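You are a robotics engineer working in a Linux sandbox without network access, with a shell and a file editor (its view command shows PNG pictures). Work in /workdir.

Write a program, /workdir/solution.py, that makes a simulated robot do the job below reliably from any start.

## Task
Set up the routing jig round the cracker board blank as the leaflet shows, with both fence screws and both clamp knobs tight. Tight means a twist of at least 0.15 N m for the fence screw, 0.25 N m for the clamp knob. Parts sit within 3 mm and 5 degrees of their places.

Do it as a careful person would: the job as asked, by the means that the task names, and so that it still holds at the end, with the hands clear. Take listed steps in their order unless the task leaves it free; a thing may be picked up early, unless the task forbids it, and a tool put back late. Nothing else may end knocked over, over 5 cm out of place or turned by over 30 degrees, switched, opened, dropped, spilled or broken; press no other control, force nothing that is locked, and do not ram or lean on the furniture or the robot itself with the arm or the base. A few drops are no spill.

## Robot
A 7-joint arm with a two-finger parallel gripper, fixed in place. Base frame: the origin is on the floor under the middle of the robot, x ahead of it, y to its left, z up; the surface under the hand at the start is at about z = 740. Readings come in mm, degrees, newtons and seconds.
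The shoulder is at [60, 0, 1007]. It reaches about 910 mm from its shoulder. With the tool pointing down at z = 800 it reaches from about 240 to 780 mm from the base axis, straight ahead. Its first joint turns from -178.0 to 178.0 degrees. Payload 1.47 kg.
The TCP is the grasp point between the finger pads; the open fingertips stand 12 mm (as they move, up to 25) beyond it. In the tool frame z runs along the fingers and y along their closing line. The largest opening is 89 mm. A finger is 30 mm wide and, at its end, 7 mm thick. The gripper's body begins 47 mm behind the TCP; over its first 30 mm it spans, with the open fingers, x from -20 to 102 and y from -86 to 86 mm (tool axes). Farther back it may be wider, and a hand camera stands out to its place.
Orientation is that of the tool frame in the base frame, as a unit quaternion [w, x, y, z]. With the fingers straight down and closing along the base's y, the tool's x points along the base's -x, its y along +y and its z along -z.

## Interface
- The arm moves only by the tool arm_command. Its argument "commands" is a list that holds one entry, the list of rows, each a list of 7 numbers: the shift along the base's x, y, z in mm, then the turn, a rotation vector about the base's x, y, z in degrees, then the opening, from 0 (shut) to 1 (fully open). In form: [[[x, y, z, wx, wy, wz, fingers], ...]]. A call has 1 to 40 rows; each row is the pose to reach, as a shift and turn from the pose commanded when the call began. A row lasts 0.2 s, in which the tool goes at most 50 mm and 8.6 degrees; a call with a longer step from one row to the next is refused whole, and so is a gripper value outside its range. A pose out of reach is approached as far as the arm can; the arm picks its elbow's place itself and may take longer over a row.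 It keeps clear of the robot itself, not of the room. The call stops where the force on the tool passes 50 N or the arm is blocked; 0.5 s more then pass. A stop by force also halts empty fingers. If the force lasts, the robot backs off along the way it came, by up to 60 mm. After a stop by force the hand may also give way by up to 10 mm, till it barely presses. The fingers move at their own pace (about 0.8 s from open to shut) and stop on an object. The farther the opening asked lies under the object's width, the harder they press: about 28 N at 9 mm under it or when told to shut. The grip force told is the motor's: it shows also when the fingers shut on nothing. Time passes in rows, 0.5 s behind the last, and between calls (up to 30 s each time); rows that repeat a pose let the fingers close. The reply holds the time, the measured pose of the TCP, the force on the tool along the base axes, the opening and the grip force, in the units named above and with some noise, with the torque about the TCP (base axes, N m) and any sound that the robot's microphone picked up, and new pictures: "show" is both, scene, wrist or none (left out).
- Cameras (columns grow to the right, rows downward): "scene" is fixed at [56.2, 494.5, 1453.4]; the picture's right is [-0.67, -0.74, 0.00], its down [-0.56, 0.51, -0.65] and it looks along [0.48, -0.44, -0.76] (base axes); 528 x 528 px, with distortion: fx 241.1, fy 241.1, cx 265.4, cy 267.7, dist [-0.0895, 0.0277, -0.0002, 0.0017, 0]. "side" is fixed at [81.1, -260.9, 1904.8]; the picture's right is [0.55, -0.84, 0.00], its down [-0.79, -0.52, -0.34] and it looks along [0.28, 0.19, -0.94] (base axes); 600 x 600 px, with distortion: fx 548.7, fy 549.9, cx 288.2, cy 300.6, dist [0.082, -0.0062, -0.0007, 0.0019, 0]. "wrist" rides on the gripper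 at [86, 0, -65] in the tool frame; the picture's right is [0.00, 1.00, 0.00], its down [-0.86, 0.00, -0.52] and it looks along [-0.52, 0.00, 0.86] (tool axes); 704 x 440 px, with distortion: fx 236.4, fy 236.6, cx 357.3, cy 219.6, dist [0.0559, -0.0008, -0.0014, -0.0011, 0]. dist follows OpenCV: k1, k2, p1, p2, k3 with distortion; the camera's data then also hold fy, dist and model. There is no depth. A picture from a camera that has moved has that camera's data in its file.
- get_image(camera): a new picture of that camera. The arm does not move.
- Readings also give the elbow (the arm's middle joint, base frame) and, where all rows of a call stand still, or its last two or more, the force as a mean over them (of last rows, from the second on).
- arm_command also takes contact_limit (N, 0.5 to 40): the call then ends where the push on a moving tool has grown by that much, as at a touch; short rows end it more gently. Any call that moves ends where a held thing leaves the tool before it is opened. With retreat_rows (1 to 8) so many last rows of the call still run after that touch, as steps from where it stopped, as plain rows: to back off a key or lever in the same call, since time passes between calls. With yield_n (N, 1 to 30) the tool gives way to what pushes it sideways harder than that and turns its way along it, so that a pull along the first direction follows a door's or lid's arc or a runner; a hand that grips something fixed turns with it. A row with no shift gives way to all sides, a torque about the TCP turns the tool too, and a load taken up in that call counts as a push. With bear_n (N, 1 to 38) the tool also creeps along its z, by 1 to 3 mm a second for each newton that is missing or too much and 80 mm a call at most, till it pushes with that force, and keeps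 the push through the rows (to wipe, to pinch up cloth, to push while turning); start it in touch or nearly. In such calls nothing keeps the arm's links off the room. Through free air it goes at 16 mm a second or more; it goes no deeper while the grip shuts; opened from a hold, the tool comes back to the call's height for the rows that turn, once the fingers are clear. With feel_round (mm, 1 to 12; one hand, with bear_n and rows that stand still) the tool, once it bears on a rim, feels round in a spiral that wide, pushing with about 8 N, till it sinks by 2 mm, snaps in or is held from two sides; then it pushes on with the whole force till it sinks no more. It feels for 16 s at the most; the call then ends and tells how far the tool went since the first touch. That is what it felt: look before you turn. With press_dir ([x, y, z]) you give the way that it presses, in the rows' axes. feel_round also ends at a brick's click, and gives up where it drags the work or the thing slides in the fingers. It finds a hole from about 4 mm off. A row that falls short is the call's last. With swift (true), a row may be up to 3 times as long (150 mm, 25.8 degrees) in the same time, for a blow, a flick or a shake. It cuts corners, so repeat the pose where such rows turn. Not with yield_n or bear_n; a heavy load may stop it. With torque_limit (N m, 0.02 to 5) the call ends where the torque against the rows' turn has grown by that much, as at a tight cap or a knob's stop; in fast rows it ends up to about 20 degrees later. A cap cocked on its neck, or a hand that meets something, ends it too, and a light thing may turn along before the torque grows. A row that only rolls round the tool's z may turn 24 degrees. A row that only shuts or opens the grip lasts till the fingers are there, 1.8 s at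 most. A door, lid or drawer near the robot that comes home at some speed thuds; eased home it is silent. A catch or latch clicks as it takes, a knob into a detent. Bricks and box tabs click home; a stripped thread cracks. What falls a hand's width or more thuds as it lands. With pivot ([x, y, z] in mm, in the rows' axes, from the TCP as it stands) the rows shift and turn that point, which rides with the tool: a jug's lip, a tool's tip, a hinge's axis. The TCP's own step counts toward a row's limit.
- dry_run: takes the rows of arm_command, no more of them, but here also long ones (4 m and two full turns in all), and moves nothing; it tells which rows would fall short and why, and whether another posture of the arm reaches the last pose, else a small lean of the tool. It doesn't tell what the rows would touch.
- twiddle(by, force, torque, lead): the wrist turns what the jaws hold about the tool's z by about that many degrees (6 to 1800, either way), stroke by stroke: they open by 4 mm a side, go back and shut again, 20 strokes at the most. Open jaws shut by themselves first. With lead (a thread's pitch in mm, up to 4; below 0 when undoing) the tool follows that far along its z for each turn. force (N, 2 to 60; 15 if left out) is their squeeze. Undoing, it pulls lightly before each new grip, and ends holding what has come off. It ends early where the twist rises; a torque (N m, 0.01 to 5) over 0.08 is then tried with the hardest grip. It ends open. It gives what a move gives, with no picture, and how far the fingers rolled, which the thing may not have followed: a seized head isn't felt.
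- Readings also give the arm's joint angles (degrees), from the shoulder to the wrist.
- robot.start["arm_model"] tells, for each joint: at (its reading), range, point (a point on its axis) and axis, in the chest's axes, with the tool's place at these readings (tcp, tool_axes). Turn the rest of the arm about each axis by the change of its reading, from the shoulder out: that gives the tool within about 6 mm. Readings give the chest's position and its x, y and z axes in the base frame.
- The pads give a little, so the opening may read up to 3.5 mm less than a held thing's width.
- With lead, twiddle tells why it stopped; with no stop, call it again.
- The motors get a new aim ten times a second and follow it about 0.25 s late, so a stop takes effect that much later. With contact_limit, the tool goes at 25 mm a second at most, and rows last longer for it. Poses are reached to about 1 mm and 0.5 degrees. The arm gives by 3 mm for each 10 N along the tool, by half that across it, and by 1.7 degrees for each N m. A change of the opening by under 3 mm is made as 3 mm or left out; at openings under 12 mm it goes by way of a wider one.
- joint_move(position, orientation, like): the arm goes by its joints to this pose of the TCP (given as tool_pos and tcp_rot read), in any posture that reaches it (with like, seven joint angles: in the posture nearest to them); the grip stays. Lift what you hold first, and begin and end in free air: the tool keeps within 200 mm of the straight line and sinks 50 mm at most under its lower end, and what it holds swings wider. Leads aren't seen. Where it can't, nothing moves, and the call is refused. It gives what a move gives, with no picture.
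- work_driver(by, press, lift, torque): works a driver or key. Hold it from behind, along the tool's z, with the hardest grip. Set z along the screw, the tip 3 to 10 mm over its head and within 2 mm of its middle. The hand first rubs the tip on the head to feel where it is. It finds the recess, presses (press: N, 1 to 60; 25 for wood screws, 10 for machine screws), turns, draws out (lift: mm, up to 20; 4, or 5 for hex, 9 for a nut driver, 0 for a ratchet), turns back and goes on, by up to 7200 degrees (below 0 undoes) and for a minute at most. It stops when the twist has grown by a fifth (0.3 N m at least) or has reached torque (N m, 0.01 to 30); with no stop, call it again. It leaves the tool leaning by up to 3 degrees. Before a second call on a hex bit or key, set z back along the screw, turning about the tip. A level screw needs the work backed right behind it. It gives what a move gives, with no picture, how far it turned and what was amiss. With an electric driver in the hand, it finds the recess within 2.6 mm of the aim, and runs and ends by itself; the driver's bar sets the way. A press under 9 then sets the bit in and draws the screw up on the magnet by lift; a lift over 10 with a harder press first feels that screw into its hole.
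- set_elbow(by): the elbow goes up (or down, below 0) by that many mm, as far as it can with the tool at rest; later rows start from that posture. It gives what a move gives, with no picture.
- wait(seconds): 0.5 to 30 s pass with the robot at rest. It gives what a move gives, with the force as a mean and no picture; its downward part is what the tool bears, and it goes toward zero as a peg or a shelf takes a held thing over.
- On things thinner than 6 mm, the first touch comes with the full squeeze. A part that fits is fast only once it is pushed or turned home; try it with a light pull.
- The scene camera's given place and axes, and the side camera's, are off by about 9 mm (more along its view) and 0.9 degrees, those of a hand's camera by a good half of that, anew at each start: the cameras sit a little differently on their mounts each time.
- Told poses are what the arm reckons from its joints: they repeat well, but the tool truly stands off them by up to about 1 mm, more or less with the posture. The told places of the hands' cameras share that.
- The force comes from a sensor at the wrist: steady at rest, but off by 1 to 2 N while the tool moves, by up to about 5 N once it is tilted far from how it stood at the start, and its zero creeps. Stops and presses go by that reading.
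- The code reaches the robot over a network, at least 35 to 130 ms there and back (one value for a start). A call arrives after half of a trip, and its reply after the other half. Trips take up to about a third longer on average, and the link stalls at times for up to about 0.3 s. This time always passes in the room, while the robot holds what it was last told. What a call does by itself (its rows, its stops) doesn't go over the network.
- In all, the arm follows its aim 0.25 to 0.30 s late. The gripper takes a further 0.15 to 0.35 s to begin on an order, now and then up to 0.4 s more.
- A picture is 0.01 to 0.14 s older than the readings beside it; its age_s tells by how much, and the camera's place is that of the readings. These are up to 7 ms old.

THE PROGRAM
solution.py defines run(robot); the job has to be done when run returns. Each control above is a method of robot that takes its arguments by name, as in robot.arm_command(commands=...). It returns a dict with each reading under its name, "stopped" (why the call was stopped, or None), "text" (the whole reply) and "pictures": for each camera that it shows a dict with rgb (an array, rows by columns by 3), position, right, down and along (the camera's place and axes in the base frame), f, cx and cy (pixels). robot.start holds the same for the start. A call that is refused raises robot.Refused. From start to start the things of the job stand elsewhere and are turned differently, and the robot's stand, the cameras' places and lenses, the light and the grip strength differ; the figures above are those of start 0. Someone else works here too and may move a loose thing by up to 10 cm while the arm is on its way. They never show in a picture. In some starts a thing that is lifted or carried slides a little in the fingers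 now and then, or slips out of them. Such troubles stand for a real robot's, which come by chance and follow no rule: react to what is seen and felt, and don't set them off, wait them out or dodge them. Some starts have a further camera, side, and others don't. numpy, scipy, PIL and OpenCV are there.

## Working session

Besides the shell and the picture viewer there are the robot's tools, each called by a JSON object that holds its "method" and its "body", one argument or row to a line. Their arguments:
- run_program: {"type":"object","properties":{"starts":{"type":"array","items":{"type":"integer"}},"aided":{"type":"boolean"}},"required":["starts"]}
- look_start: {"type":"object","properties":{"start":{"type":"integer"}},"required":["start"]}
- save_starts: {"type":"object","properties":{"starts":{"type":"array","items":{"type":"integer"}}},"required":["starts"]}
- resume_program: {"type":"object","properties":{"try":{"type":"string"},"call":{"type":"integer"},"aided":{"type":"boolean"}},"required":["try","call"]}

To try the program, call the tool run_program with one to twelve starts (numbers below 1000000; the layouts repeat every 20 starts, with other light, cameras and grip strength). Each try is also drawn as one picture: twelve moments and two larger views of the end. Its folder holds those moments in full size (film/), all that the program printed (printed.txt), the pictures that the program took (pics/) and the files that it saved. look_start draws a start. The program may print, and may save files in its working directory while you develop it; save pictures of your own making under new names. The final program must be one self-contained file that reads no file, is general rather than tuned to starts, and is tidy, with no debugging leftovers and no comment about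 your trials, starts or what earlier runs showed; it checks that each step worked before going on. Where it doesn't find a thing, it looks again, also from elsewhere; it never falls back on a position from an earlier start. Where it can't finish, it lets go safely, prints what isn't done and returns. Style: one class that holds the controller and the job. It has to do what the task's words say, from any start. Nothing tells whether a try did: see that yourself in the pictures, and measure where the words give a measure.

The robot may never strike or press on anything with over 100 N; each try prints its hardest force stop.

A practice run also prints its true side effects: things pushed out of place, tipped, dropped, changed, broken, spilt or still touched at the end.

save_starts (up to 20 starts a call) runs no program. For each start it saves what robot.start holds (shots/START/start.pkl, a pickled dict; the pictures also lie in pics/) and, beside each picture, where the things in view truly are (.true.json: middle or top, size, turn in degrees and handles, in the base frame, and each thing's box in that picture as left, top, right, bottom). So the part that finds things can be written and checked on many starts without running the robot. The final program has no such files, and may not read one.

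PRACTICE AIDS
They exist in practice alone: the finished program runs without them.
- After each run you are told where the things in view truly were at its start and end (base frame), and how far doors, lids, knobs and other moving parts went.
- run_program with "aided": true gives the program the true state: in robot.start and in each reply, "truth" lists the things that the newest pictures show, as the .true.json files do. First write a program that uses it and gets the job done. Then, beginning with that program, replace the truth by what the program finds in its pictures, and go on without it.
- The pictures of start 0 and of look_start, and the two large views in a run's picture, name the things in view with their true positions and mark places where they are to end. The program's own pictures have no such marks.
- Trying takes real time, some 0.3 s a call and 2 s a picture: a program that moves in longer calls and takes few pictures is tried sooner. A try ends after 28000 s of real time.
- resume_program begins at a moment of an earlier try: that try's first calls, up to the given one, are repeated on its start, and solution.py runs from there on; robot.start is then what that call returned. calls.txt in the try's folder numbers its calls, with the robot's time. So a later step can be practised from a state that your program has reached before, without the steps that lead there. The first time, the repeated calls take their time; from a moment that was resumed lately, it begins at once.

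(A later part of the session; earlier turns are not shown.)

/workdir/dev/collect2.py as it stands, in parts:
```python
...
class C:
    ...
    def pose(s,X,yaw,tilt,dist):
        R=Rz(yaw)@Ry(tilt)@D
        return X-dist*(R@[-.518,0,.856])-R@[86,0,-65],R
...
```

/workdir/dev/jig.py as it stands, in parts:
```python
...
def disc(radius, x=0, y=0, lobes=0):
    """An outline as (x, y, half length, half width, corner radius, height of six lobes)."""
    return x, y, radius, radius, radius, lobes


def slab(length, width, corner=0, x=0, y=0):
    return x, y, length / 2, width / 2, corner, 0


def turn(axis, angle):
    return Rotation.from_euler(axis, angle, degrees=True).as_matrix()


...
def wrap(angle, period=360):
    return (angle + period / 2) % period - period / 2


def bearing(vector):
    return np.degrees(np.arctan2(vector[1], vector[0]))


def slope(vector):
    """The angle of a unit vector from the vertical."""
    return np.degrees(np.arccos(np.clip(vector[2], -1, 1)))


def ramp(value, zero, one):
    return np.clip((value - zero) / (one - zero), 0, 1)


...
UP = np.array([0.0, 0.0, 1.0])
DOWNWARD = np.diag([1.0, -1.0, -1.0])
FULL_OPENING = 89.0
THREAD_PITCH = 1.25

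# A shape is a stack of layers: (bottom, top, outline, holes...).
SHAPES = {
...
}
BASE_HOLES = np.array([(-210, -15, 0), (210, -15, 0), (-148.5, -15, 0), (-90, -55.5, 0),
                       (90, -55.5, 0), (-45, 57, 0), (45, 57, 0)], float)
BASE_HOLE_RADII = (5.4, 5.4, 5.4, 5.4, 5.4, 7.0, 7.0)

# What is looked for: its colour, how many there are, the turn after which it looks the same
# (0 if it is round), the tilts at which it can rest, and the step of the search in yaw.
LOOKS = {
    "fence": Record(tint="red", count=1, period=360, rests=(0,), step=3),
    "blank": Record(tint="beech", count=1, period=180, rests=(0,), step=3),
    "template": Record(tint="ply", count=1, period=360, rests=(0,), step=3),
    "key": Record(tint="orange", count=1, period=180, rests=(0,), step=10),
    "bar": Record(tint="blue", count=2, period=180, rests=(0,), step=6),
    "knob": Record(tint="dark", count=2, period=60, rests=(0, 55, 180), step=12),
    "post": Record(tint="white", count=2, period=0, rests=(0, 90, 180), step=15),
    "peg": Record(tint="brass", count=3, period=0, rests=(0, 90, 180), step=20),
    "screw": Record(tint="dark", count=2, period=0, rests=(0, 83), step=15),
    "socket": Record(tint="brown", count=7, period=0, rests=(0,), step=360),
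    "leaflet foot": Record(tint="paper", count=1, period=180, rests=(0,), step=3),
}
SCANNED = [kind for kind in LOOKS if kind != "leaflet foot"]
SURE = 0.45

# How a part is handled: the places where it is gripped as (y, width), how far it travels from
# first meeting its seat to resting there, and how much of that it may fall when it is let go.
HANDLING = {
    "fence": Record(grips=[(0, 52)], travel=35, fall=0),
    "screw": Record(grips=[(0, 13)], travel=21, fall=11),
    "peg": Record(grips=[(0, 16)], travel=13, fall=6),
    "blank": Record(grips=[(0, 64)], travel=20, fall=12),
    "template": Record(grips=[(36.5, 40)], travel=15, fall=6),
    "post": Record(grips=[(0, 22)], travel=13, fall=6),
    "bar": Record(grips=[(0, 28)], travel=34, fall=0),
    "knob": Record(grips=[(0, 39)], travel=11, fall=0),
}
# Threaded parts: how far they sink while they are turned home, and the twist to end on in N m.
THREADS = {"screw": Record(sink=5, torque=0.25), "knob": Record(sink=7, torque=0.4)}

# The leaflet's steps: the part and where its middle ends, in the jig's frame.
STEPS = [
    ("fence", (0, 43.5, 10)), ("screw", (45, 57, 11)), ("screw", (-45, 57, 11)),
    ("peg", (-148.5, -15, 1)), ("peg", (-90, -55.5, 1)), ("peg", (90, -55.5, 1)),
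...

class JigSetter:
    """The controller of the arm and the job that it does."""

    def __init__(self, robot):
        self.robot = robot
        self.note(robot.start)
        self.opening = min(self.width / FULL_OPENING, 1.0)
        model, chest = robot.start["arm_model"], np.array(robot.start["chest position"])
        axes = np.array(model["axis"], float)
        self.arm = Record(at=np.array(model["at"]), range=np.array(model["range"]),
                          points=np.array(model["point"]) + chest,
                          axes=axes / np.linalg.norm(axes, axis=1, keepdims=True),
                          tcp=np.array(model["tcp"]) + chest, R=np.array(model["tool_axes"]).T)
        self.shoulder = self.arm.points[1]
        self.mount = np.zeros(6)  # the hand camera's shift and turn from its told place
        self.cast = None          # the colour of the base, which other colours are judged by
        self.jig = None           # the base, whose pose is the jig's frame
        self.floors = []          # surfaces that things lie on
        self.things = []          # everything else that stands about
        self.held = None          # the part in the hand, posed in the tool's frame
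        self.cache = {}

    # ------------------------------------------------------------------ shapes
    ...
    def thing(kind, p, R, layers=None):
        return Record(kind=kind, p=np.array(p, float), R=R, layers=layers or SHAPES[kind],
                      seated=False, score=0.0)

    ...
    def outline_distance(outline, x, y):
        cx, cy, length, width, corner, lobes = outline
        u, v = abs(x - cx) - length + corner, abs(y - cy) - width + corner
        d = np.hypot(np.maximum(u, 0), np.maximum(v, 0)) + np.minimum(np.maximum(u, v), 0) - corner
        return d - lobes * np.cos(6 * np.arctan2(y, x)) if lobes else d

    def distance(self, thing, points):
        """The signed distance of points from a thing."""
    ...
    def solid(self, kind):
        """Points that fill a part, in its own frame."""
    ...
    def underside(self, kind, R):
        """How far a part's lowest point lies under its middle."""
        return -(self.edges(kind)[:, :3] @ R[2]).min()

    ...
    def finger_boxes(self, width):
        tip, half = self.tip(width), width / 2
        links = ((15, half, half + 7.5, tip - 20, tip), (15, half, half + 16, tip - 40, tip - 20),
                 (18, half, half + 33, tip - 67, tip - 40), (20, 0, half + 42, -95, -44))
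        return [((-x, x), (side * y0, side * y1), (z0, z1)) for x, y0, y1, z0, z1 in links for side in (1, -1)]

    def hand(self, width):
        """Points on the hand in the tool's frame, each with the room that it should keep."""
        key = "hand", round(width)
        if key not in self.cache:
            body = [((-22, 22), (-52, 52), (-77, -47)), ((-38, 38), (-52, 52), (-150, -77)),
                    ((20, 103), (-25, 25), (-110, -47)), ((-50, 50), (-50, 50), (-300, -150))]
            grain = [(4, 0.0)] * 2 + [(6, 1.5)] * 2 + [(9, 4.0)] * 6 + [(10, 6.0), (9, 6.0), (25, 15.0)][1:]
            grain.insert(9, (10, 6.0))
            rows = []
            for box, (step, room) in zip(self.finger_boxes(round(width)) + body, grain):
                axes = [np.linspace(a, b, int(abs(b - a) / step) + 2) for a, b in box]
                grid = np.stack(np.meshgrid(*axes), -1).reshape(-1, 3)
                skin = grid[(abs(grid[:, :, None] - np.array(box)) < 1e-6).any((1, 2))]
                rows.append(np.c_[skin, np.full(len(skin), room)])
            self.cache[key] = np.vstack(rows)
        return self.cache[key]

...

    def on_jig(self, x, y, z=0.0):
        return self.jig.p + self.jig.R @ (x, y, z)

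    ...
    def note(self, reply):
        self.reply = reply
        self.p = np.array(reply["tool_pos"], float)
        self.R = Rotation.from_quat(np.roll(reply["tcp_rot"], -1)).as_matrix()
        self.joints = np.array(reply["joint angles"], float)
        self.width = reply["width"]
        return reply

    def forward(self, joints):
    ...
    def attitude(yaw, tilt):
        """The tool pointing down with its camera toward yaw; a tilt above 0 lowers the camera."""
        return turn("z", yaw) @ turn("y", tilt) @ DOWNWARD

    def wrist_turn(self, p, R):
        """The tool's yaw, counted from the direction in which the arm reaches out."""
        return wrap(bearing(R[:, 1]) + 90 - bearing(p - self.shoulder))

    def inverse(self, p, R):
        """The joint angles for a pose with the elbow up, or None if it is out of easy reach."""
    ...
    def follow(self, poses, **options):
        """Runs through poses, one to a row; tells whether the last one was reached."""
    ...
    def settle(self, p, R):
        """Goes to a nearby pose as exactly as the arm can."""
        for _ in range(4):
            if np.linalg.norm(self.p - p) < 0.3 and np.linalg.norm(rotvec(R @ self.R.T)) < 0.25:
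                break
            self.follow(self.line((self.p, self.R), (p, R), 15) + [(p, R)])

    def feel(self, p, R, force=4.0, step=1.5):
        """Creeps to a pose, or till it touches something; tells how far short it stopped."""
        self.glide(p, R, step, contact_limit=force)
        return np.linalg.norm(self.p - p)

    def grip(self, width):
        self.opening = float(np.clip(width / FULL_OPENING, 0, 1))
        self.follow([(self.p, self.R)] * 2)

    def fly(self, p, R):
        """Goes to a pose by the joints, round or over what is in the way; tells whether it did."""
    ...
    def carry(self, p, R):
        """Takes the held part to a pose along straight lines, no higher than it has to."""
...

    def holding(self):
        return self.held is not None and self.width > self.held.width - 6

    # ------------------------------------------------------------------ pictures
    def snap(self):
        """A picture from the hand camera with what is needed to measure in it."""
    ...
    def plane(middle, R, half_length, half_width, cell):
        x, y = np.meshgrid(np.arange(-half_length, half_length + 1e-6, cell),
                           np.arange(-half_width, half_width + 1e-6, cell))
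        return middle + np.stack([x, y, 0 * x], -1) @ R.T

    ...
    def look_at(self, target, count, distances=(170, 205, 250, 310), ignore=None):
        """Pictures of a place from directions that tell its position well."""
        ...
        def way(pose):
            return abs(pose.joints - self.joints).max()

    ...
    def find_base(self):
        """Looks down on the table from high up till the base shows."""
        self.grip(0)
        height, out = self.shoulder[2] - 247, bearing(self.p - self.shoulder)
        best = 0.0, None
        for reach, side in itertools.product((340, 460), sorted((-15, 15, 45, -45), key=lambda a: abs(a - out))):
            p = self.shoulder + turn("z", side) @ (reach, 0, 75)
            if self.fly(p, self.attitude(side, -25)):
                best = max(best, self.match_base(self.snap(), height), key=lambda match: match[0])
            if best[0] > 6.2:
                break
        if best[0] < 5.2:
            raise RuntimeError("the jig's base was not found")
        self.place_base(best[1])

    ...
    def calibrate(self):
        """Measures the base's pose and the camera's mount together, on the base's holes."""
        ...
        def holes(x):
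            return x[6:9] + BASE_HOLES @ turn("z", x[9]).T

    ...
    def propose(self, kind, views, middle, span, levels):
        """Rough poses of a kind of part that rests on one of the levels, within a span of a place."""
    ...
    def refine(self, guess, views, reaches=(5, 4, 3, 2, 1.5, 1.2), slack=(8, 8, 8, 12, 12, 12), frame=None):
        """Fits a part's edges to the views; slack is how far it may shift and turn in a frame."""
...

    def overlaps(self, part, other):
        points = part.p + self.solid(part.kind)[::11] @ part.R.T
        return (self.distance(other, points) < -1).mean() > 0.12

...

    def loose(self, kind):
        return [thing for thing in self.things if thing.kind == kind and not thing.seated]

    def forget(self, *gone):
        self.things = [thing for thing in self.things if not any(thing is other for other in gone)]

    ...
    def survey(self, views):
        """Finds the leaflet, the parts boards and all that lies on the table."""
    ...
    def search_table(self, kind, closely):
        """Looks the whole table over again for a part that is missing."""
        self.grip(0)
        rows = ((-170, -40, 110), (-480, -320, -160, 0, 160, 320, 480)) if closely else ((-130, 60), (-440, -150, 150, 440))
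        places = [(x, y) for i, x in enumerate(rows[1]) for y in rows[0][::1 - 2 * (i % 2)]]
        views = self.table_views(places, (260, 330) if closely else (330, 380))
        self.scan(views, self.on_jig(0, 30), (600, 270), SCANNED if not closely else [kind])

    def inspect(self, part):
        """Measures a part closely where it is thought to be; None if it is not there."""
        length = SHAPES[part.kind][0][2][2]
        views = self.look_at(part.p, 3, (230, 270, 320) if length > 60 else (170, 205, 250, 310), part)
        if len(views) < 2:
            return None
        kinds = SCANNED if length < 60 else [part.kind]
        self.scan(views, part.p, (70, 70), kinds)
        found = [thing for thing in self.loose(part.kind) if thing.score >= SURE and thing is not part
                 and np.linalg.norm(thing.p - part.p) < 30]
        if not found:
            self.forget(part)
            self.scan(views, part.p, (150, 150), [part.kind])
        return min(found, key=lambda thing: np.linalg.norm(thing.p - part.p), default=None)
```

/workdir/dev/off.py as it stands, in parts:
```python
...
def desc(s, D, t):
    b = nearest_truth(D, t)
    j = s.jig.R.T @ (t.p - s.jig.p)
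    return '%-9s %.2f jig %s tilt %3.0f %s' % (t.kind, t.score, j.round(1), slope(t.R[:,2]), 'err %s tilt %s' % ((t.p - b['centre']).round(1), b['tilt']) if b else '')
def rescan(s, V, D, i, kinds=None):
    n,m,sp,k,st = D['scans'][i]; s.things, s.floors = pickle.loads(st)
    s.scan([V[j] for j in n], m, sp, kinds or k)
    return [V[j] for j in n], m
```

```bash
cd /workdir/dev; cp jig.py jig_v1.py; python - <<'EOF'
import re
s=open('jig.py').read()
def rep(a,b,n=1):
    global s
    assert s.count(a)>=1,(a,s.count(a)); s=s.replace(a,b)
a=s.index('# A shape is a stack'); b=s.index('class JigSetter')
s=s[:a]+'''BASE_HOLES = np.array([(-210, -15, 0), (210, -15, 0), (-148.5, -15, 0), (-90, -55.5, 0),
                       (90, -55.5, 0), (-45, 57, 0), (45, 57, 0)], float)
BASE_HOLE_RADII = (5.4, 5.4, 5.4, 5.4, 5.4, 7.0, 7.0)
# The heights of the table, the parts boards, the base, the blank and the seated template.
LEVELS = (-20, -11, 0, 20, 32)

# A shape is a stack of layers: (bottom, top, outline, holes...). Parts are gripped by the first.
SHAPES = {
    "fence": [(-10, 10, slab(210, 52, 2), disc(4.5, -85, -12), disc(4.5, 85, -12),
               disc(4.5, -45, 13.5), disc(4.5, 45, 13.5))],
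    "blank": [(-10, 10, slab(280, 64, 1))],
    "template": [(-6, 6, slab(280, 113, 5), slab(220, 42, 14, 0, -5.5),
                  disc(4.5, -85, 41), disc(4.5, 85, 41))],
    "bar": [(-8, 8, slab(104, 28, 5), disc(4.4))],
    "knob": [(-1, 13, disc(19.1, lobes=3.3), disc(4.3)), (-13, -1, disc(10.7), disc(4.3))],
    "post": [(-9.5, 22.5, disc(11)), (-22.5, -9.5, disc(5))],
    "peg": [(-1, 14, disc(7.7)), (-14, -1, disc(5))],
    "screw": [(9, 17, disc(6.3)), (-17, 9, disc(3.6))],
    "socket": [(-6.5, 6.5, disc(11), disc(5))],
    "key": [(-9, 9, slab(76, 20, 4))],
    "key holder": [(-50, -9, disc(4)), (-87, -46, disc(12))],
    "spacers": [(-18, -6, slab(280, 113))],
    "leaflet foot": [(0, 2, slab(420, 24))],
    "leaflet": [(0, 305, slab(440, 160, 0, 0, 75))],
    "base": [(-20, 0, slab(464, 190, 10), *(disc(5.4, x, y) for x, y, _ in BASE_HOLES))],
    "fittings": [(0, 66, disc(4, -176, -15)), (0, 66, disc(4, 176, -15)), (0, 35, disc(4, -85, 31.5)),
                 (0, 35, disc(4, 85, 31.5)), (0, 20, slab(18, 50, 0, 149.5, -15))],
    "table": [(-60, -20, slab(3000, 3000))],
    "beside the table": [(-60, 170, slab(400, 2000, 0, -835, 0))],
}

# What is looked for: its colour, how many there are, the turn after which it looks the same
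# (0 if it is round), the tilts at which it can rest, and the step of the search in yaw.
LOOKS = {
    "fence": Record(tint="red", count=1, period=360, rests=(0,), step=3),
    "blank": Record(tint="beech", count=1, period=180, rests=(0,), step=3),
    "template": Record(tint="ply", count=1, period=360, rests=(0,), step=3),
    "key": Record(tint="orange", count=1, period=180, rests=(0,), step=10),
    "bar": Record(tint="blue", count=2, period=180, rests=(0,), step=6),
    "knob": Record(tint="dark", count=2, period=60, rests=(0, 55, 90, 180), step=12),
    "post": Record(tint="white", count=2, period=0, rests=(0, 90, 180), step=15),
    "peg": Record(tint="brass", count=3, period=0, rests=(0, 90, 180), step=20),
    "screw": Record(tint="dark", count=2, period=0, rests=(0, 83), step=15),
    "socket": Record(tint="brown", count=7, period=0, rests=(0,), step=360),
    "leaflet foot": Record(tint="paper", count=1, period=180, rests=(0,), step=3),
}
SCANNED = [kind for kind in LOOKS if kind != "leaflet foot"]
DOUBTFUL, SURE = 0.25, 0.42  # scores of a fit

# How a part is handled, in its own frame: the middle (y) and width of what is gripped, the
# height that the fingers must stay above once it rests in its seat, how far it travels from
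# first meeting the seat to resting there, and how much of that it may fall when it is let go.
HANDLING = {
    "fence": Record(middle=0, width=52, ledge=-10, travel=35, fall=0),
    "screw": Record(middle=0, width=13, ledge=4, travel=21, fall=12),
    "peg": Record(middle=0, width=16, ledge=-1, travel=13, fall=8),
    "blank": Record(middle=0, width=64, ledge=10, travel=20, fall=13),
    "template": Record(middle=36, width=41, ledge=-6, travel=15, fall=6),
    "post": Record(middle=0, width=22, ledge=-9.5, travel=13, fall=8),
    "bar": Record(middle=0, width=28, ledge=-20, travel=34, fall=0),
    "knob": Record(middle=0, width=39, ledge=-20, travel=11, fall=0),
}
# Threaded parts: how far they sink while they are turned home, how far above their middle the
# fingertips stay when they are home, and the twist to end on in N m.
THREADS = {"screw": Record(sink=5, tips=10.3, torque=0.22), "knob": Record(sink=7, tips=-4, torque=0.35)}

# The leaflet's steps: the part and where its middle ends, in the jig's frame.
STEPS = [
    ("fence", (0, 43.5, 10)), ("screw", (45, 57, 11)), ("screw", (-45, 57, 11)),
    ("peg", (-148.5, -15, 1)), ("peg", (-90, -55.5, 1)), ("peg", (90, -55.5, 1)),
    ("blank", (0, -15, 10)), ("template", (0, -9.5, 26)),
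    ("post", (-210, -15, 9.5)), ("post", (210, -15, 9.5)),
    ("bar", (-176, -15, 40)), ("bar", (176, -15, 40)),
    ("knob", (-176, -15, 61)), ("knob", (176, -15, 61)),
]


class Stuck(Exception):
    """The job cannot go on."""


'''+s[b:]
s=s.replace('raise RuntimeError','raise Stuck')
rep("return d - lobes * np.cos(6","return d + lobes * np.cos(6")
rep("        self.cache = {}\n","        self.dead_ends = []       # sightings that a close look did not bear out\n        self.cache = {}\n")
a=s.index('            body = [((-22, 22)'); b=s.index('                axes = [np.linspace(a, b, int(abs(b - a) / step) + 2) for a, b in box]')
s=s[:a]+'''            boxes = self.finger_boxes(round(width)) + [
                ((-22, 22), (-52, 52), (-77, -47)), ((-38, 38), (-52, 52), (-150, -77)),
                ((20, 103), (-25, 25), (-110, -47)), ((-50, 50), (-50, 50), (-300, -150))]
            steps = (4, 4, 6, 6, 9, 9, 9, 9, 9, 10, 9, 25)
            rooms = (0, 0, 1.5, 1.5, 4, 4, 4, 4, 4, 6, 6, 15)
            rows = []
            for box, step, room in zip(boxes, steps, rooms):
'''+s[b:]
rep('''        self.width = reply["width"]
''','''        self.width = reply["width"]
        self.force = np.array(reply["wrist_force"], float)
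''')
rep('''    def on_jig(self, x, y, z=0.0):''','''    def top(self, part):
        return part.p[2] + self.underside(part.kind, -part.R)

    def on_jig(self, x, y, z=0.0):''')
rep('''    def holding(self):
        return self.held is not None and self.width > self.held.width - 6
''','''    def holding(self):
        return self.held is not None and self.width > HANDLING[self.held.kind].width - 6
''')
a=s.index('    def overlaps(self'); b=s.index('    def loose(self')
s=s[:a]+'''    def measure(self, guess, views):
        """Fits a thing freely; a small one is then tried as resting on a level surface."""
        free = self.refine(guess, views)
        tilt = slope(free.R[:, 2])
        rest = min(LOOKS[free.kind].rests, key=lambda angle: abs(angle - tilt))
        if free.score < DOUBTFUL or SHAPES[free.kind][0][2][2] > 60 or abs(rest - tilt) > 16:
            return free
        hinge = np.cross(UP, free.R[:, 2])
        R = Rotation.from_rotvec((rest - tilt) * hinge / (np.linalg.norm(hinge) + 1e-12), degrees=True).as_matrix() @ free.R
        rise = min(self.jig.p[2] + np.array(LEVELS) + self.underside(free.kind, R) - free.p[2], key=abs)
        rested = self.refine(self.thing(free.kind, free.p + (abs(rise) < 4) * rise * UP, R), views, (2, 1.5, 1.2),
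                             (8, 8, 0.05 if abs(rise) < 4 else 8, 0.1, 0.1, 12))
        return rested if rested.score > 0.9 * free.score else free

    def overlaps(self, part, other):
        points = part.p + self.solid(part.kind)[::11] @ part.R.T
        return (self.distance(other, points) < (-1 if other.kind in LOOKS else -3)).mean() > 0.12

    def scan(self, views, middle, span, kinds):
        """Brings what is known of the loose things within a span of a place up to date."""
        seated = [thing.kind for thing in self.things if thing.seated]
        levels = LEVELS[:3 + ("fence" in seated) + ("template" in seated)]
        for kind in kinds:
            count = LOOKS[kind].count - seated.count(kind)
            if count == 0:
                continue
            old = [thing for thing in self.loose(kind) if (abs((thing.p - middle) @ self.jig.R)[:2] <= span).all()]
            self.forget(*old)
            heights = {"key": [64], "socket": [-11]}.get(kind, levels)
            fits = [self.measure(guess, views) for guess in old + self.propose(kind, views, middle, span, heights)]
            for thing in old:
                thing.score, thing.fresh = min(0.85 * thing.score, SURE), False
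            for fit in sorted(fits + old, key=lambda fit: -fit.score):
                rivals = [thing for thing in self.things + self.floors if self.overlaps(fit, thing)]
                if fit.score >= DOUBTFUL and all(
                        rival.kind in LOOKS and not rival.seated and rival.score < fit.score for rival in rivals):
                    self.forget(*rivals)
                    self.things.append(fit)
            self.forget(*self.loose(kind)[count:])
        self.forget(*self.loose("key holder"))
        self.things += [self.thing("key holder", key.p, np.eye(3)) for key in self.loose("key")]

'''+s[b:]
rep('''        return [thing for thing in self.things if thing.kind == kind and not thing.seated]
''','''        """The things of a kind that are not in their seats, the surest first."""
        return sorted((thing for thing in self.things if thing.kind == kind and not thing.seated),
                      key=lambda thing: -thing.score)
''')
rep("seated=False, score=0.0)","seated=False, score=0.0, fresh=True)")
a=s.index('    def inspect(self')
s=s[:a]+'''    def inspect(self, part):
        """Measures a part closely where it is thought to be; None if it is not seen there."""
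        small = SHAPES[part.kind][0][2][2] < 60
        views = self.look_at(part.p, 3, (170, 205, 250, 310) if small else (230, 270, 320), part)
        if len(views) < 2:
            return None
        beside_jig = self.distance(self.jig, part.p * (1, 1, 0) + self.jig.p * UP) > 5
        self.scan(views, part.p, (70, 70), SCANNED if small and beside_jig else [part.kind])
        found = [thing for thing in self.loose(part.kind)
                 if thing.fresh and thing.score >= SURE and np.linalg.norm(thing.p - part.p) < 30]
        if found:
            return min(found, key=lambda thing: np.linalg.norm(thing.p - part.p))
        self.forget(part)
        self.scan(views, part.p, (160, 160), [part.kind])
        return None

    def find(self, kind, near=None, avoid=()):
        """A loose part of a kind, measured closely; the one nearest to a place if that is given."""
        searches = 0
        for _ in range(14):
            def tried(thing):
                return sum(np.linalg.norm(thing.p - p) < 12 for other, p in self.dead_ends if other == kind)

            def rank(thing):
                return (any(np.linalg.norm(thing.p - p) < 12 for p in avoid), tried(thing), thing.score < SURE,
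                        np.linalg.norm(thing.p - (self.jig.p if near is None else near)))

            sighting = min((thing for thing in self.loose(kind) if tried(thing) < 2), key=rank, default=None)
            if sighting is not None:
                part = self.inspect(sighting)
                if part is not None:
                    return part
                self.dead_ends.append((kind, sighting.p))
            elif searches < 3:
                self.forget(*self.loose(kind))
                self.search_table(kind, closely=searches > 0)
                searches += 1
            else:
                break
        raise Stuck(f"no loose {kind} was found")

    # ------------------------------------------------------------------ planning a move

    def grips(self, part, endwise):
        """Where the fingers can close on a part: a frame with y across them, width, points met, cost."""
        how, (bottom, top, outline, *_) = HANDLING[part.kind], SHAPES[part.kind][0]
        period, R = LOOKS[part.kind].period, part.R
        if period == 0 and abs(R[2, 2]) < 0.98:
            R = R @ turn("z", bearing(R[2]))
        for spin in range(0, 360, {0: 15, 60: 30}.get(period, 180)):
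            frame = R @ turn("z", spin)
            on_lobes = outline[5] > 0 and spin % 60 == 0
            columns = (0,) if period == 0 or on_lobes else (-11, 0, 11)
            points = np.array([[(x, 0, z) for z in np.arange(bottom + 0.5, top)] for x in columns])
            if abs(frame[2, 1]) < 0.22:
                yield frame[:, 1], how.width + 6 * on_lobes, part.p + how.middle * R[:, 1] + points @ frame.T, 5 * on_lobes
        if endwise and period == 0 and abs(R[2, 2]) < 0.5:
            across = R[:, 2] * (1, 1, 0) / np.linalg.norm(R[:2, 2])
            for side in (1, -1):
                yield side * across, 2 * top, part.p + np.arange(-3.5, 4)[None, :, None] * UP, 6

    def holds(self, part, to_seat):
        """Poses of the tool that grip a part well, each as deep as is useful; the best first."""
        how = HANDLING[part.kind]
        floors = [floor for floor in self.floors if self.distance(floor, part.p) < 70]
        options = []
        for across, width, points, cost in self.grips(part, not to_seat):
            ahead = np.cross(across, UP) / np.linalg.norm(across[:2])
            level, tip = np.column_stack([ahead, across, np.cross(ahead, across)]), self.tip(width)
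            middle = points.mean((0, 1))
            x, z = (axis.ravel() for axis in np.meshgrid(np.arange(-14, 15, 2.0), tip - np.arange(-3, 24, 0.75)))
            ends = np.array([(a, side * (width / 2 + b), tip) for a in (-15, 0, 15) for side in (1, -1) for b in (0, 12)])
            for tilt in (0, -10, 10, -20, 20, -30, 30, -38, -45, -50, -55, -59, -63):
                R = level @ turn("y", tilt) @ DOWNWARD
                if to_seat and (slope(-(part.R.T @ R)[:, 2]) > 64 or (part.R.T @ R)[2, 0] < -0.6):
                    continue
                places = middle - np.c_[x, 0 * x, z] @ R.T
                inside = (points - middle) @ R + np.c_[x, 0 * x, z][:, None, None]
                depth = np.minimum(15 - abs(inside[..., 0]), tip - inside[..., 2])
                hold = (ramp(depth, 0, 4) * (inside[..., 2] > tip - 26)).sum(2).mean(1)
                tips = places[:, None] + ends @ R.T
                gap = np.min([self.distance(floor, tips).min(1) for floor in floors], 0)
                drop = np.maximum(how.ledge + 1.2 - ((tips - part.p) @ part.R[:, 2]).min(1), 0) * to_seat
                costs = 1.5 * np.maximum(min(0.85 * points.shape[1], 17) - hold, 0) + 0.4 * drop + 0.12 * abs(x)
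                costs += 0.02 * (tip - z) + 0.3 * np.maximum(3 - gap, 0)
                costs[(gap < 0.8) | (drop > how.fall) | (hold < 3.2)] = np.inf
                best = costs.argmin()
                if np.isfinite(costs[best]):
                    load = self.thing(part.kind, (part.p - places[best]) @ R, R.T @ part.R)
                    options.append(Record(p=places[best], R=R, width=width, load=load, drop=drop[best], gap=gap[best],
                                          cost=cost + costs[best] + abs(tilt) / 12))
        return sorted(options, key=lambda option: option.cost)

    def crowding(self, p, R, widths, rise, things):
        """The cost of the room round a pose and above it; infinite if the hand cannot go there."""
        if any(self.inverse(p + lift * UP, R) is None for lift in (0, rise)) or self.room(p, R, widths[0], self.floors) < 0.2:
            return np.inf
        room = self.room(p, R, widths[0], things)
        for lift in np.linspace(0, rise, 4):
            if room > 0.5:
                room = min(room, self.room(p + lift * UP, R, widths[1], things))
        return 0.8 * max(7 - room, 0) if room > 0.5 else np.inf

    def setting(self, hold, poses, rise):
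        """The cheapest way to bring a held part into one of the poses: cost, place and turn."""
        best = np.inf, None, None
        options = [(abs(self.wrist_turn(p, R @ hold.load.R.T) - self.wrist_turn(hold.p, hold.R)) / 120
                    + abs(self.wrist_turn(p, R @ hold.load.R.T)) / 120, p, R) for p, R in poses]
        for cost, p, R in sorted(options, key=lambda option: option[0]):
            axes = R @ hold.load.R.T
            if cost < best[0] and abs(axes[2, 1]) < 0.25:
                cost += self.crowding(p + hold.drop * UP - axes @ hold.load.p, axes, (hold.width, hold.width + 8), rise, self.things)
                best = min(best, (cost, p, R), key=lambda option: option[0])
        return best

    def plan(self, part, poses, to_seat):
        """The cheapest way to take a part and bring it into one of the poses, or None."""
        known, best = self.things, None
        self.forget(part)
        for hold in self.holds(part, to_seat):
            if best is not None and hold.cost > best.cost - 1.5:
                break
            hold.rise = max(self.top(part) + 22 - (hold.p + self.hand(hold.width)[:, :3] @ hold.R.T)[:, 2].min(), 30)
            cost, hold.opening = min(
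                (self.crowding(hold.p, hold.R, (hold.width, hold.width + 2 * margin), hold.rise, self.things)
                 + 0.7 * (8 - margin), hold.width + 2 * margin) for margin in (8, 4))
            hold.cost += cost
            if hold.cost < (best.cost if best else np.inf):
                cost, *hold.goal = self.setting(hold, poses, HANDLING[part.kind].travel + 20)
                hold.cost += cost
                if hold.cost < (best.cost if best else np.inf):
                    best = hold
        self.things = known
        return best

    def seat_poses(self, kind, seat):
        """The poses in which a part rests in its seat, before any thread is turned."""
        p = self.on_jig(*seat) + (THREADS[kind].sink if kind in THREADS else 0) * UP
        step = LOOKS[kind].period if LOOKS[kind].period >= 180 else 15
        return [(p, self.jig.R @ turn("z", spin)) for spin in range(0, 360, step)]

    def clearings(self, kind, R):
        """Poses for a part, tilted like R, on free level ground; those near the jig's middle first."""
        length = max(SHAPES[kind][0][2][2], 25)
        ring = self.plane(np.zeros(3), self.jig.R, length + 10, 35, 10).reshape(-1, 3)
        places = sorted(itertools.product(range(-480, 481, 40), range(-135, 106, 40)), key=lambda xy: np.hypot(*xy))
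        for x, y in places:
            for level in LEVELS[:3]:
                ground = self.on_jig(x, y, level + 1) + ring
                gaps = np.min([self.distance(floor, ground) for floor in self.floors], 0)
                if (abs(gaps - 1) < 0.5).mean() > 0.97 and all(
                        self.distance(thing, ground + 5 * UP).min() > 12 for thing in self.things):
                    p = self.on_jig(x, y, level + self.underside(kind, R))
                    square = turn("z", bearing(self.jig.R[:, 0]) - bearing(R[:, 0])) @ R
                    yield [(p, turn("z", yaw) @ square) for yaw in range(0, 360, 30 if length < 60 else 180)]

    def plan_relay(self, part, seat):
        """A way to lay a part down where, and so that, it can then be taken to its seat."""
        R = part.R @ turn("y", 90) if part.R[2, 2] < -0.7 else part.R
        known = self.things
        self.forget(part)
        try:
            for poses in itertools.islice(self.clearings(part.kind, R), 0, 16, 4):
                onward = [(self.plan(self.thing(part.kind, *pose), self.seat_poses(part.kind, seat), True), pose) for pose in poses]
                least = min((way.cost for way, _ in onward if way), default=0)
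                hold = self.plan(part, [pose for way, pose in onward if way and way.cost < least + 4], False)
                if hold:
                    return hold
            return None
        finally:
            self.things = known

    # ------------------------------------------------------------------ handling

    def has_moved(self, part):
        """Whether a last look from above the grip fails to show the part where it was measured."""
        view, known = self.snap(), self.things
        self.forget(part)
        again = self.refine(part, [view], (3, 2, 1.5, 1.2), (4, 4, 0.3, 1, 1, 3))
        self.things = known
        return again.score < DOUBTFUL or np.linalg.norm(again.p - part.p) > 3

    def take(self, part, hold, check):
        """Grips a part and lifts it; tells whether it is in the hand."""
        above = hold.p + hold.rise * UP
        if not self.fly(above, hold.R):
            return False
        self.grip(hold.opening)
        self.settle(above, hold.R)
        if check and self.has_moved(part):
            return False
        self.feel(hold.p + 5 * UP, hold.R, 4, 4)
        if self.p[2] < hold.p[2] + 7:
            self.settle(hold.p + 4 * UP, hold.R)
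            self.feel(hold.p - (hold.gap + 1.5 if hold.gap < 2.2 else 0) * UP, hold.R, 3, 0.7)
            if self.reply["stopped"] and self.p[2] < hold.p[2] + 2.5:
                self.settle(np.r_[hold.p[:2], self.p[2] + hold.gap], hold.R)
        if self.p[2] < hold.p[2] + 3.5:
            self.grip(0)
            if -4.5 < self.width - hold.width < 3 or abs(self.width - HANDLING[part.kind].width + 1.5) < 3:
                self.forget(part)
                self.held = hold.load
                if part.kind == "template" and not self.loose("spacers"):
                    self.things.append(self.thing("spacers", part.p, part.R))
            else:
                self.grip(hold.opening)
        self.feel(self.p + hold.rise * UP, hold.R, 25, 5)
        return self.held is not None

    def load_pose(self):
        return self.thing(self.held.kind, self.p + self.R @ self.held.p, self.R @ self.held.R)

    def gauge(self):
        """Measures how the held part sits in the fingers, in which it may have slid or swung."""
        view, known = self.snap(), self.load_pose()
        frame = np.column_stack([np.cross(self.R[:, 1], UP), self.R[:, 1], UP])
        slack = (3, 0.5, 3, 1, 4, 0.7) if SHAPES[known.kind][0][2][2] > 30 else (0.8, 0.2, 2, 0.3, 1.5, 0.3)
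        fits = [self.refine(self.thing(known.kind, known.p - slide * UP, known.R), [view], (3, 2, 1.5, 1.2), slack, frame)
                for slide in (0, 3, 6, 9)]
        fit = max(fits, key=lambda fit: fit.score - 0.012 * np.linalg.norm(fit.p - known.p))
        if fit.score > DOUBTFUL:
            self.held = self.thing(fit.kind, (fit.p - self.p) @ self.R, self.R.T @ fit.R)

    def tool_for(self, p, R):
        """The pose of the tool that puts the held part at a pose."""
        axes = R @ self.held.R.T
        return p - axes @ self.held.p, axes

    def push(self, rest):
        """The force on the tool as it stands, less that at rest."""
        self.follow([(self.p, self.R)] * 3)
        return self.force - rest

    def insert(self, goal, drop):
        """Feels the held part into its seat, down to where it is let go; tells whether it went in."""
        how = HANDLING[self.held.kind]
        ring = [radius * np.array([np.cos(a), np.sin(a), 0]) for radius, count in ((1.2, 6), (2.3, 10), (3.5, 14))
                for a in 2 * np.pi * ((np.arange(count) * (count // 2 + (1 if count % 4 else 2)) / count + radius) % 1)]
        aim, guided = np.zeros(3), 0
        for probe in range(len(ring)):
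            if probe % 6 == 0:
                self.settle(*self.tool_for(goal[0] + (how.travel + 14) * UP, goal[1]))
                before = self.held.p @ (self.held.R @ UP)
                self.gauge()
                drop = np.clip(drop - (before - self.held.p @ (self.held.R @ UP)), 0, how.fall + 1) if drop else 0
                rest = self.push(0)
                p, R = self.tool_for(*goal)
                self.settle(p + aim + (how.travel + 14) * UP, R)
                self.feel(p + aim + (how.travel + 4) * UP, R, 3, 2)
            if not self.holding():
                return False
            self.settle(np.r_[(p + aim)[:2], self.p[2] + 3 * bool(self.reply["stopped"] or probe % 6)], R)
            self.feel(p + aim + (how.travel - 4.5) * UP, R, 3.5, 0.7)
            push = self.push(rest)
            if self.p[2] < p[2] + how.travel - 3:
                return self.sink(p + drop * UP, R, rest)
            side = np.linalg.norm(push[:2])
            guided = guided + 1 if side > max(0.35 * push[2], 1.0) and guided < 2 else 0
            aim = aim + 0.8 * push * (1, 1, 0) / side if guided else ring.pop(0)
            self.follow([(self.p + 3 * UP, R)])
        return False

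    def sink(self, p, R, rest):
        """Lowers a part that has entered its seat, giving way sideways where it binds."""
        for force in (6, 9, 14, 18):
            self.follow([(self.p + 0.15 * self.push(rest) * (1, 1, 0), self.R)])
            self.feel(np.r_[self.p[:2], p[2] - 0.6], self.R, force, 1.5)
            if self.p[2] < p[2] + (1.5 if force < 9 else 6):
                break
        self.follow([(self.p + self.push(rest) * (0.15, 0.15, 0.2), self.R)])
        return self.holding() and self.p[2] < p[2] + 8

    def let_go(self, drop=0.0):
        """Opens the hand and lifts it clear; the part is then expected under where it was held."""
        part = self.load_pose()
        self.held = None
        self.grip(self.width + 11)
        rise = self.top(part) + 22 - (self.p + self.hand(self.width)[:, :3] @ self.R.T)[:, 2].min()
        self.feel(self.p + max(rise, 30) * UP, self.R, 12, 5)
        part.p, part.score = part.p - drop * UP, SURE
        self.things.append(part)
        return part

    def put_down(self, goal):
        """Lays the held part on level ground; tells whether it came that far."""
        p, R = self.tool_for(*goal)
        if not (self.carry(p + 25 * UP, R) and self.holding()):
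            return False
        self.feel(p + 6 * UP, R, 3, 3)
        if not self.reply["stopped"]:
            self.feel(p - 3 * UP, R, 3, 0.7)
        self.follow([(self.p + 1.2 * UP, self.R)])
        return True

    def put_aside(self):
        """Frees the hand of a part that did not go in."""
        self.feel(self.p + (HANDLING[self.held.kind].travel + 10) * UP, self.R, 25, 5)
        hold = Record(p=self.p, R=self.R, width=self.width + 2, load=self.held, drop=6)
        for poses in itertools.islice(self.clearings(self.held.kind, self.load_pose().R), 12):
            cost, *goal = self.setting(hold, poses, 30)
            if not self.holding() or (np.isfinite(cost) and self.put_down(goal)):
                return
        self.feel(self.p - 150 * UP, self.R, 3, 3)

    def recover(self, kind):
        """Looks round under the hand for a part that has left it."""
        lost = self.load_pose()
        self.held = None
        below = np.r_[lost.p[:2], self.jig.p[2]]
        self.feel(self.p + 40 * UP, self.R, 12, 5)
        self.things.append(self.thing("lost part", below, lost.R, [(-20, 55, SHAPES[kind][0][2])]))
        views = self.look_at(below, 3, (270, 320))
        self.forget(*self.loose("lost part"))
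        self.scan(views, below, (200, 200), [kind])
        return below

    def move(self, part, hold, to_seat, check):
        """Brings a part to the goal of a plan; returns where it is to be looked for afterwards."""
        if not self.take(part, hold, check):
            return part.p
        if to_seat:
            above = self.tool_for(hold.goal[0] + (HANDLING[part.kind].travel + 14) * UP, hold.goal[1])
            done = self.holding() and self.carry(*above) and self.insert(hold.goal, hold.drop)
        else:
            done = self.holding() and self.put_down(hold.goal)
        if not done and self.holding():
            self.put_aside()
        return self.let_go(hold.drop * done).p if self.holding() else self.recover(part.kind)

    # ------------------------------------------------------------------ the job

    def in_seat(self, part, pose):
        period = LOOKS[part.kind].period
        askew = abs(wrap(bearing(part.R[:, 0]) - bearing(pose[1][:, 0]), period)) if period >= 180 else 0
        tilt = min(slope(part.R[:, 2]), slope(-part.R[:, 2]) if period == 180 else 180)
        miss = part.p - pose[0]
        sink = THREADS[part.kind].sink if part.kind in THREADS else 0
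        return (np.linalg.norm(miss[:2]) < 2.7 and -3.5 - sink < miss[2] < 3.5 and askew < 4
                and tilt < (3.5 if period >= 180 else 15))

    def fit(self, kind, seat):
        """Puts a part into its seat and sees it there."""
        poses = self.seat_poses(kind, seat)
        near, avoid, last = None, [], None
        for _ in range(12):
            part = self.find(kind, near, avoid)
            if self.in_seat(part, poses[0]):
                part.seated = True
                return part
            hold = self.plan(part, poses, True)
            to_seat = hold is not None
            hold = hold or self.plan_relay(part, seat)
            if hold is None:
                avoid.append(part.p)
                continue
            unmoved = last is not None and np.linalg.norm(part.p - last) < 3
            near, last = self.move(part, hold, to_seat, not unmoved), part.p
        raise Stuck(f"the {kind} did not go into its place")

    def tighten(self, part, seat):
        """Turns a screw or knob home with the fingers, up to its twist."""
        thread, how = THREADS[part.kind], HANDLING[part.kind]
        home, width = self.on_jig(*seat), how.width + 14
        p = home + (thread.tips - self.tip(how.width) + 2) * UP + 2 * self.tip(how.width) * UP
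        out = bearing(home - self.shoulder)
        flats = bearing(part.R[:, 0]) + 30 if part.kind == "knob" else out
        R = self.attitude(out + wrap(flats - out, 60), 0)
        if not self.fly(p + 45 * UP, R):
            return False
        self.grip(width)
        self.settle(p + 30 * UP, R)
        self.feel(p, R, 4, 2)
        tight = False
        for _ in range(7 if self.p[2] < p[2] + 3 else 0):
            self.settle(p, self.R)
            reply = self.note(self.robot.twiddle(by=560, force=40, torque=thread.torque, lead=THREAD_PITCH))
            self.opening = self.width / FULL_OPENING
            tight = "rose to the torque" in reply["text"]
            if tight or "hold nothing" in reply["text"]:
                break
        self.grip(width)
        self.feel(self.p + 45 * UP, self.R, 12, 5)
        return tight

    def fasten(self, kind, seat):
        """Fits a threaded part, tightens it and sees that it has gone all the way down."""
        for _ in range(3):
            part = self.fit(kind, seat)
            tight = self.tighten(part, seat)
            part.seated = False
            part.p = self.on_jig(*seat) if tight else part.p
            part = self.inspect(part)
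            if tight and part is not None and np.linalg.norm(part.p - self.on_jig(*seat)) < 3.5:
                part.seated = True
                return
        raise Stuck(f"the {kind} did not come tight")

    def park(self):
        """Empties the hand and takes it clear of the jig."""
        if self.holding():
            self.put_aside()
            self.let_go()
        if self.jig is not None:
            out = bearing(self.jig.p - self.shoulder)
            if not self.fly(self.on_jig(0, -60, 260), self.attitude(out, 0)):
                self.feel(self.p + 100 * UP, self.R, 8, 5)

    def work(self):
        done = 0
        try:
            self.find_base()
            self.survey(self.calibrate())
            for kind, seat in STEPS:
                (self.fasten if kind in THREADS else self.fit)(kind, seat)
                done += 1
        except (Stuck, self.robot.Refused) as trouble:
            print(f"Stopped: {trouble}. Not done: {', '.join(kind for kind, _ in STEPS[done:])}.")
        else:
            print("The jig is set up, with both screws and both knobs tight.")
        self.park()


def run(robot):
    JigSetter(robot).work()
'''
rep("        p = home + (thread.tips - self.tip(how.width) + 2) * UP + 2 * self.tip(how.width) * UP\n","        p = home + (thread.tips + self.tip(how.width) + 2) * UP\n")
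open('jig.py','w').write(s)
EOF
cat > o6.py <<'EOF'
from off import *
import time
s,V,D = load('017_start42')
s.floors[0].layers=SHAPES['base']
t0=time.time(); _,m=rescan(s,V,D,0); print('scan',time.time()-t0)
for t in s.things:
    if t.kind in LOOKS: print(desc(s,D,t))
pickle.dump((s.things,s.floors),open('/tmp/st.pkl','wb'))
EOF
python o6.py
```

```text
scan 31.050859689712524
fence     0.82 jig [-405.1 -160.9   -2.4] tilt   0 err [-0.6  1.5 -2.2] tilt 0
blank     0.80 jig [-409.4  -62.9   -2.7] tilt   1 err [-0.3  0.8 -2.5] tilt 0
template  0.59 jig [-415.6   63.7    6.5] tilt   0 err [-0.2  1.7 -1.3] tilt 0
key       0.68 jig [475.3  34.9  71.7] tilt   4 err [ 0.1 -0.  33.8] tilt 0
bar       0.75 jig [320.2  -4.6  -3. ] tilt   0 err [ 0.6  0.8 -0.8] tilt 0
bar       0.72 jig [320.4  70.5  -3. ] tilt   0 err [ 0.8  0.7 -0.8] tilt 0
knob      0.78 jig [457.6 -16.5   2. ] tilt   0 err [ 1.2  0.2 -0.8] tilt 0
knob      0.51 jig [ 322.9 -205.2   -3. ] tilt  55 err [0.5 1.1 0.2] tilt 55
post      0.56 jig [318.5 -51.5  11.5] tilt   0 err [ 1.2  0.9 -1.3] tilt 0
post      0.56 jig [258.2 -61.2  11.5] tilt   0 err [ 0.7  0.6 -1.3] tilt 0
peg       0.77 jig [ 200.8 -158.3   -6. ] tilt   0 err [ 0.5  0.7 -0.8] tilt 0
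peg       0.58 jig [401.4  84.9   3. ] tilt   0 err [ 1.3  0.6 -0.8] tilt 0
peg       0.57 jig [ 426.9 -161.1    3. ] tilt   0 err [ 0.2 -0.3 -0.8] tilt 0
screw     0.60 jig [ 480.3 -174.    -5.4] tilt  83 err [ 0.9  0.8 -0.2] tilt 83
screw     0.46 jig [ 547.6 -148.9  -12.3] tilt  87 err [ 0.2 -0.  -4.1] tilt 110
socket    0.77 jig [ 274.9 -159.9   -4.5] tilt   0 
socket    0.77 jig [ 335.3 -159.4   -4.5] tilt   0 
socket    0.77 jig [ 395.4 -159.4   -4.5] tilt   0 
socket    0.76 jig [345.4 -92.5  -4.5] tilt   0 
socket    0.75 jig [280.  -92.9  -4.5] tilt   0 
socket    0.75 jig [ 515.6 -159.5   -2.5] tilt   4 
socket    0.57 jig [ 455.8 -159.8   -2.3] tilt   7 
```

```bash
cd /workdir/dev; cat > o7.py <<'EOF'
from off import *
import time
s,V,D = load('017_start42')
s.things,s.floors=pickle.load(open('/tmp/st.pkl','rb')); s.jig=s.floors[0]
def tl(R): return np.degrees(np.arcsin(np.clip(-R[2,0],-1,1)))
def show(h):
    if h is None: return 'None'
    ax=h.goal[1]@h.load.R.T
    return 'cost %.1f tilt %.0f wrist %.0f open %.0f load %s drop %.1f gap %.1f -> tilt %.0f wrist %.0f at %s'%(h.cost,tl(h.R),s.wrist_turn(h.p,h.R),h.opening,h.load.p.round(1),h.drop,h.gap,tl(ax),s.wrist_turn(h.goal[0],ax),(s.jig.R.T@(h.goal[0]-s.jig.p)).round(0))
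for kind,seat in STEPS:
    part=s.loose(kind)[0]; t0=time.time()
    h=s.plan(part,s.seat_poses(kind,seat),True); print(kind,'%.1fs'%(time.time()-t0),show(h))
    if h is None:
        t0=time.time(); h=s.plan_relay(part,seat); print('   relay %.1fs'%(time.time()-t0),show(h))
    part.p=s.on_jig(*seat); part.R=s.jig.R; part.seated=True
EOF
python o7.py
```

```text
fence 0.1s cost 4.1 tilt -0 wrist -132 open 68 load [-0.  -0.  14.6] drop 0.0 gap 0.9 -> tilt -0 wrist -85 at [-0. 44. 10.]
screw 0.1s None
   relay 22.9s None
screw 0.0s None
   relay 5.1s None
peg 7.5s cost 3.9 tilt -10 wrist -11 open 32 load [-1.1  0.  23.9] drop 3.7 gap 10.5 -> tilt -10 wrist 79 at [-148.  -15.    1.]
peg 0.6s cost 2.8 tilt -10 wrist -40 open 32 load [-1.1 -0.  23.9] drop 3.7 gap 10.5 -> tilt -10 wrist -20 at [-90. -55.   1.]
peg 0.8s cost 2.9 tilt -0 wrist -37 open 32 load [ 0. -0. 24.] drop 1.2 gap 13.0 -> tilt 0 wrist -13 at [ 90. -56.   1.]
blank 0.1s cost 22.1 tilt -0 wrist -125 open 80 load [-0.  -0.  18.2] drop 12.7 gap 6.3 -> tilt 0 wrist -84 at [ -0. -15.  10.]
template 0.2s cost 6.5 tilt -0 wrist -118 open 57 load [-0.  36.  17.7] drop 1.2 gap 11.5 -> tilt -0 wrist -84 at [ 0. -9. 26.]
post 0.5s cost 1.3 tilt -0 wrist -41 open 38 load [-0.   0.  28.4] drop 0.0 gap 26.0 -> tilt -0 wrist -92 at [-210.  -15.   10.]
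post 0.5s cost 0.5 tilt -0 wrist -56 open 38 load [-0.   0.  28.4] drop 0.0 gap 18.7 -> tilt -0 wrist -48 at [210. -15.  10.]
bar 0.1s cost 3.2 tilt -0 wrist -54 open 44 load [-0.  0. 18.] drop 0.0 gap 1.2 -> tilt -0 wrist -104 at [-176.  -15.   40.]
bar 0.1s cost 3.0 tilt -0 wrist 122 open 44 load [-0.  0. 18.] drop 0.0 gap 1.3 -> tilt -0 wrist 114 at [176. -15.  40.]
knob 0.3s cost 2.3 tilt 10 wrist -158 open 55 load [ 1.  -0.  21.5] drop 0.0 gap 8.3 -> tilt 10 wrist -149 at [-176.  -15.   68.]
knob 0.4s cost 13.1 tilt -0 wrist -74 open 53 load [-4.9 -0.  21.4] drop 0.0 gap 6.4 -> tilt -55 wrist -66 at [176. -15.  68.]
```

```bash
cd /workdir/dev; cat > o8.py <<'EOF'
from off import *
s,V,D = load('017_start42')
s.things,s.floors=pickle.load(open('/tmp/st.pkl','rb')); s.jig=s.floors[0]
def tl(R): return np.degrees(np.arcsin(np.clip(-R[2,0],-1,1)))
part=s.loose('fence')[0]; part.p=s.on_jig(*STEPS[0][1]); part.R=s.jig.R; part.seated=True
for part in s.loose('screw')[:1]+[s.thing('screw',s.on_jig(0,-15,s.underside('screw',turn('y',83))),s.jig.R@turn('z',a)@turn('y',83)) for a in (0,90,)]:
  s.forget(part); print()
  for h in s.holds(part,True):
    print('%.1f'%h.cost,round(tl(h.R)),h.load.p,h.drop,h.gap,s.inverse(h.p,h.R),s.room(h.p,h.R,13,s.floors),s.room(h.p,h.R,29,s.things))
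EOF
python o8.py
```

```text
10.2 20 [-7.58  0.   28.62] 10.150295099777253 1.346043488727787 [ -10.52   34.27    0.    108.41  -26.57   21.77 -127.55] 1.346043488727787 -2.757604745870884
10.3 -63 [-5.55  0.   33.43] 4.273319534517451 1.065076467113272 None 1.065076467113272 -7.223788347645283
10.6 -59 [-4.71 -0.   33.09] 5.793221789788081 1.0053441776551608 [  -4.05   33.92    0.    116.83 -125.66   37.79  152.4 ] 1.0053441776551608 -7.665970526744521
10.9 -55 [-3.9  -0.   32.69] 7.246899234884843 0.9759016043170732 [  -5.59   33.47    0.    115.27 -121.75   32.56  147.4 ] 0.9759016043170732 -6.501792334301516
11.2 -50 [-2.92  0.   32.12] 8.960111687831697 0.9818977101590463 [  -7.55   33.26    0.    113.4  -115.03   26.61  139.46] 0.9818977101590463 -4.840190111780882
12.2 30 [-2.38 -0.   30.54] 11.922141181465168 1.774016303563485 [-11.88  33.46   0.   111.23 -59.06  15.71 -97.5 ] 1.774016303563485 -2.7427016410281286

10.2 20 [-7.58 -0.   28.62] 10.15060258399306 1.3526717968080675 [ 30.47  25.81   0.   114.17  26.26  48.34  56.48] 1.3526717968080675 0.5437884870947061
10.3 -63 [-5.55  0.   33.43] 4.2743509110889555 1.0717047751935525 [  14.57   48.08    0.     91.47   50.32   86.97 -145.93] 1.0717047751935525 -8.788102756359667
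10.6 -59 [-4.71  0.   33.09] 5.794211543054803 1.0119724857354413 [  15.75   45.25    0.     94.1    48.89   83.21 -145.08] 1.0119724857354413 -8.129117097112413
10.9 -55 [-3.9   0.   32.69] 7.247842542868324 0.9825299123973537 [  17.03   42.53    0.     96.64   47.41   79.44 -144.03] 0.9825299123973537 -6.030196439648581
11.2 -50 [-2.92  0.   32.12] 8.960990505171097 0.9885260182393267 [  18.77   39.33    0.     99.69   45.44   74.72 -142.41] 0.9885260182393267 0.5000000000000782
12.2 30 [-2.38 -0.   30.54] 11.922700533179952 1.7806446116437655 [ 26.56  29.04   0.   110.11  34.63  56.45  48.14] 1.7806446116437655 0.5000000000000888

10.2 20 [-7.58 -0.   28.62] 10.15060258399298 1.3526717968080675 [39.99 38.09  0.   91.43 -1.81 70.41 -4.07] 1.3526717968080675 1.618120377578224
10.3 -63 [-5.55  0.   33.43] 4.274350911088878 1.0717047751935525 None 1.0717047751935525 -94.60592754097345
10.6 -59 [-4.71  0.   33.09] 5.794211543054721 1.0119724857354413 None 1.0119724857354413 -78.37826380982787
10.9 -55 [-3.9   0.   32.69] 7.247842542868242 0.9825299123973537 None 0.9825299123973537 -60.36966997564845
11.2 -50 [-2.92  0.   32.12] 8.960990505171015 0.9885260182393267 None 0.9885260182393267 -36.596910078027285
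12.2 30 [-2.38 -0.   30.54] 11.92270053317987 1.7806446116437655 [40.35 47.56  0.   75.89 -2.31 86.46 -3.86] 1.7806446116437655 2.698519578207903
```

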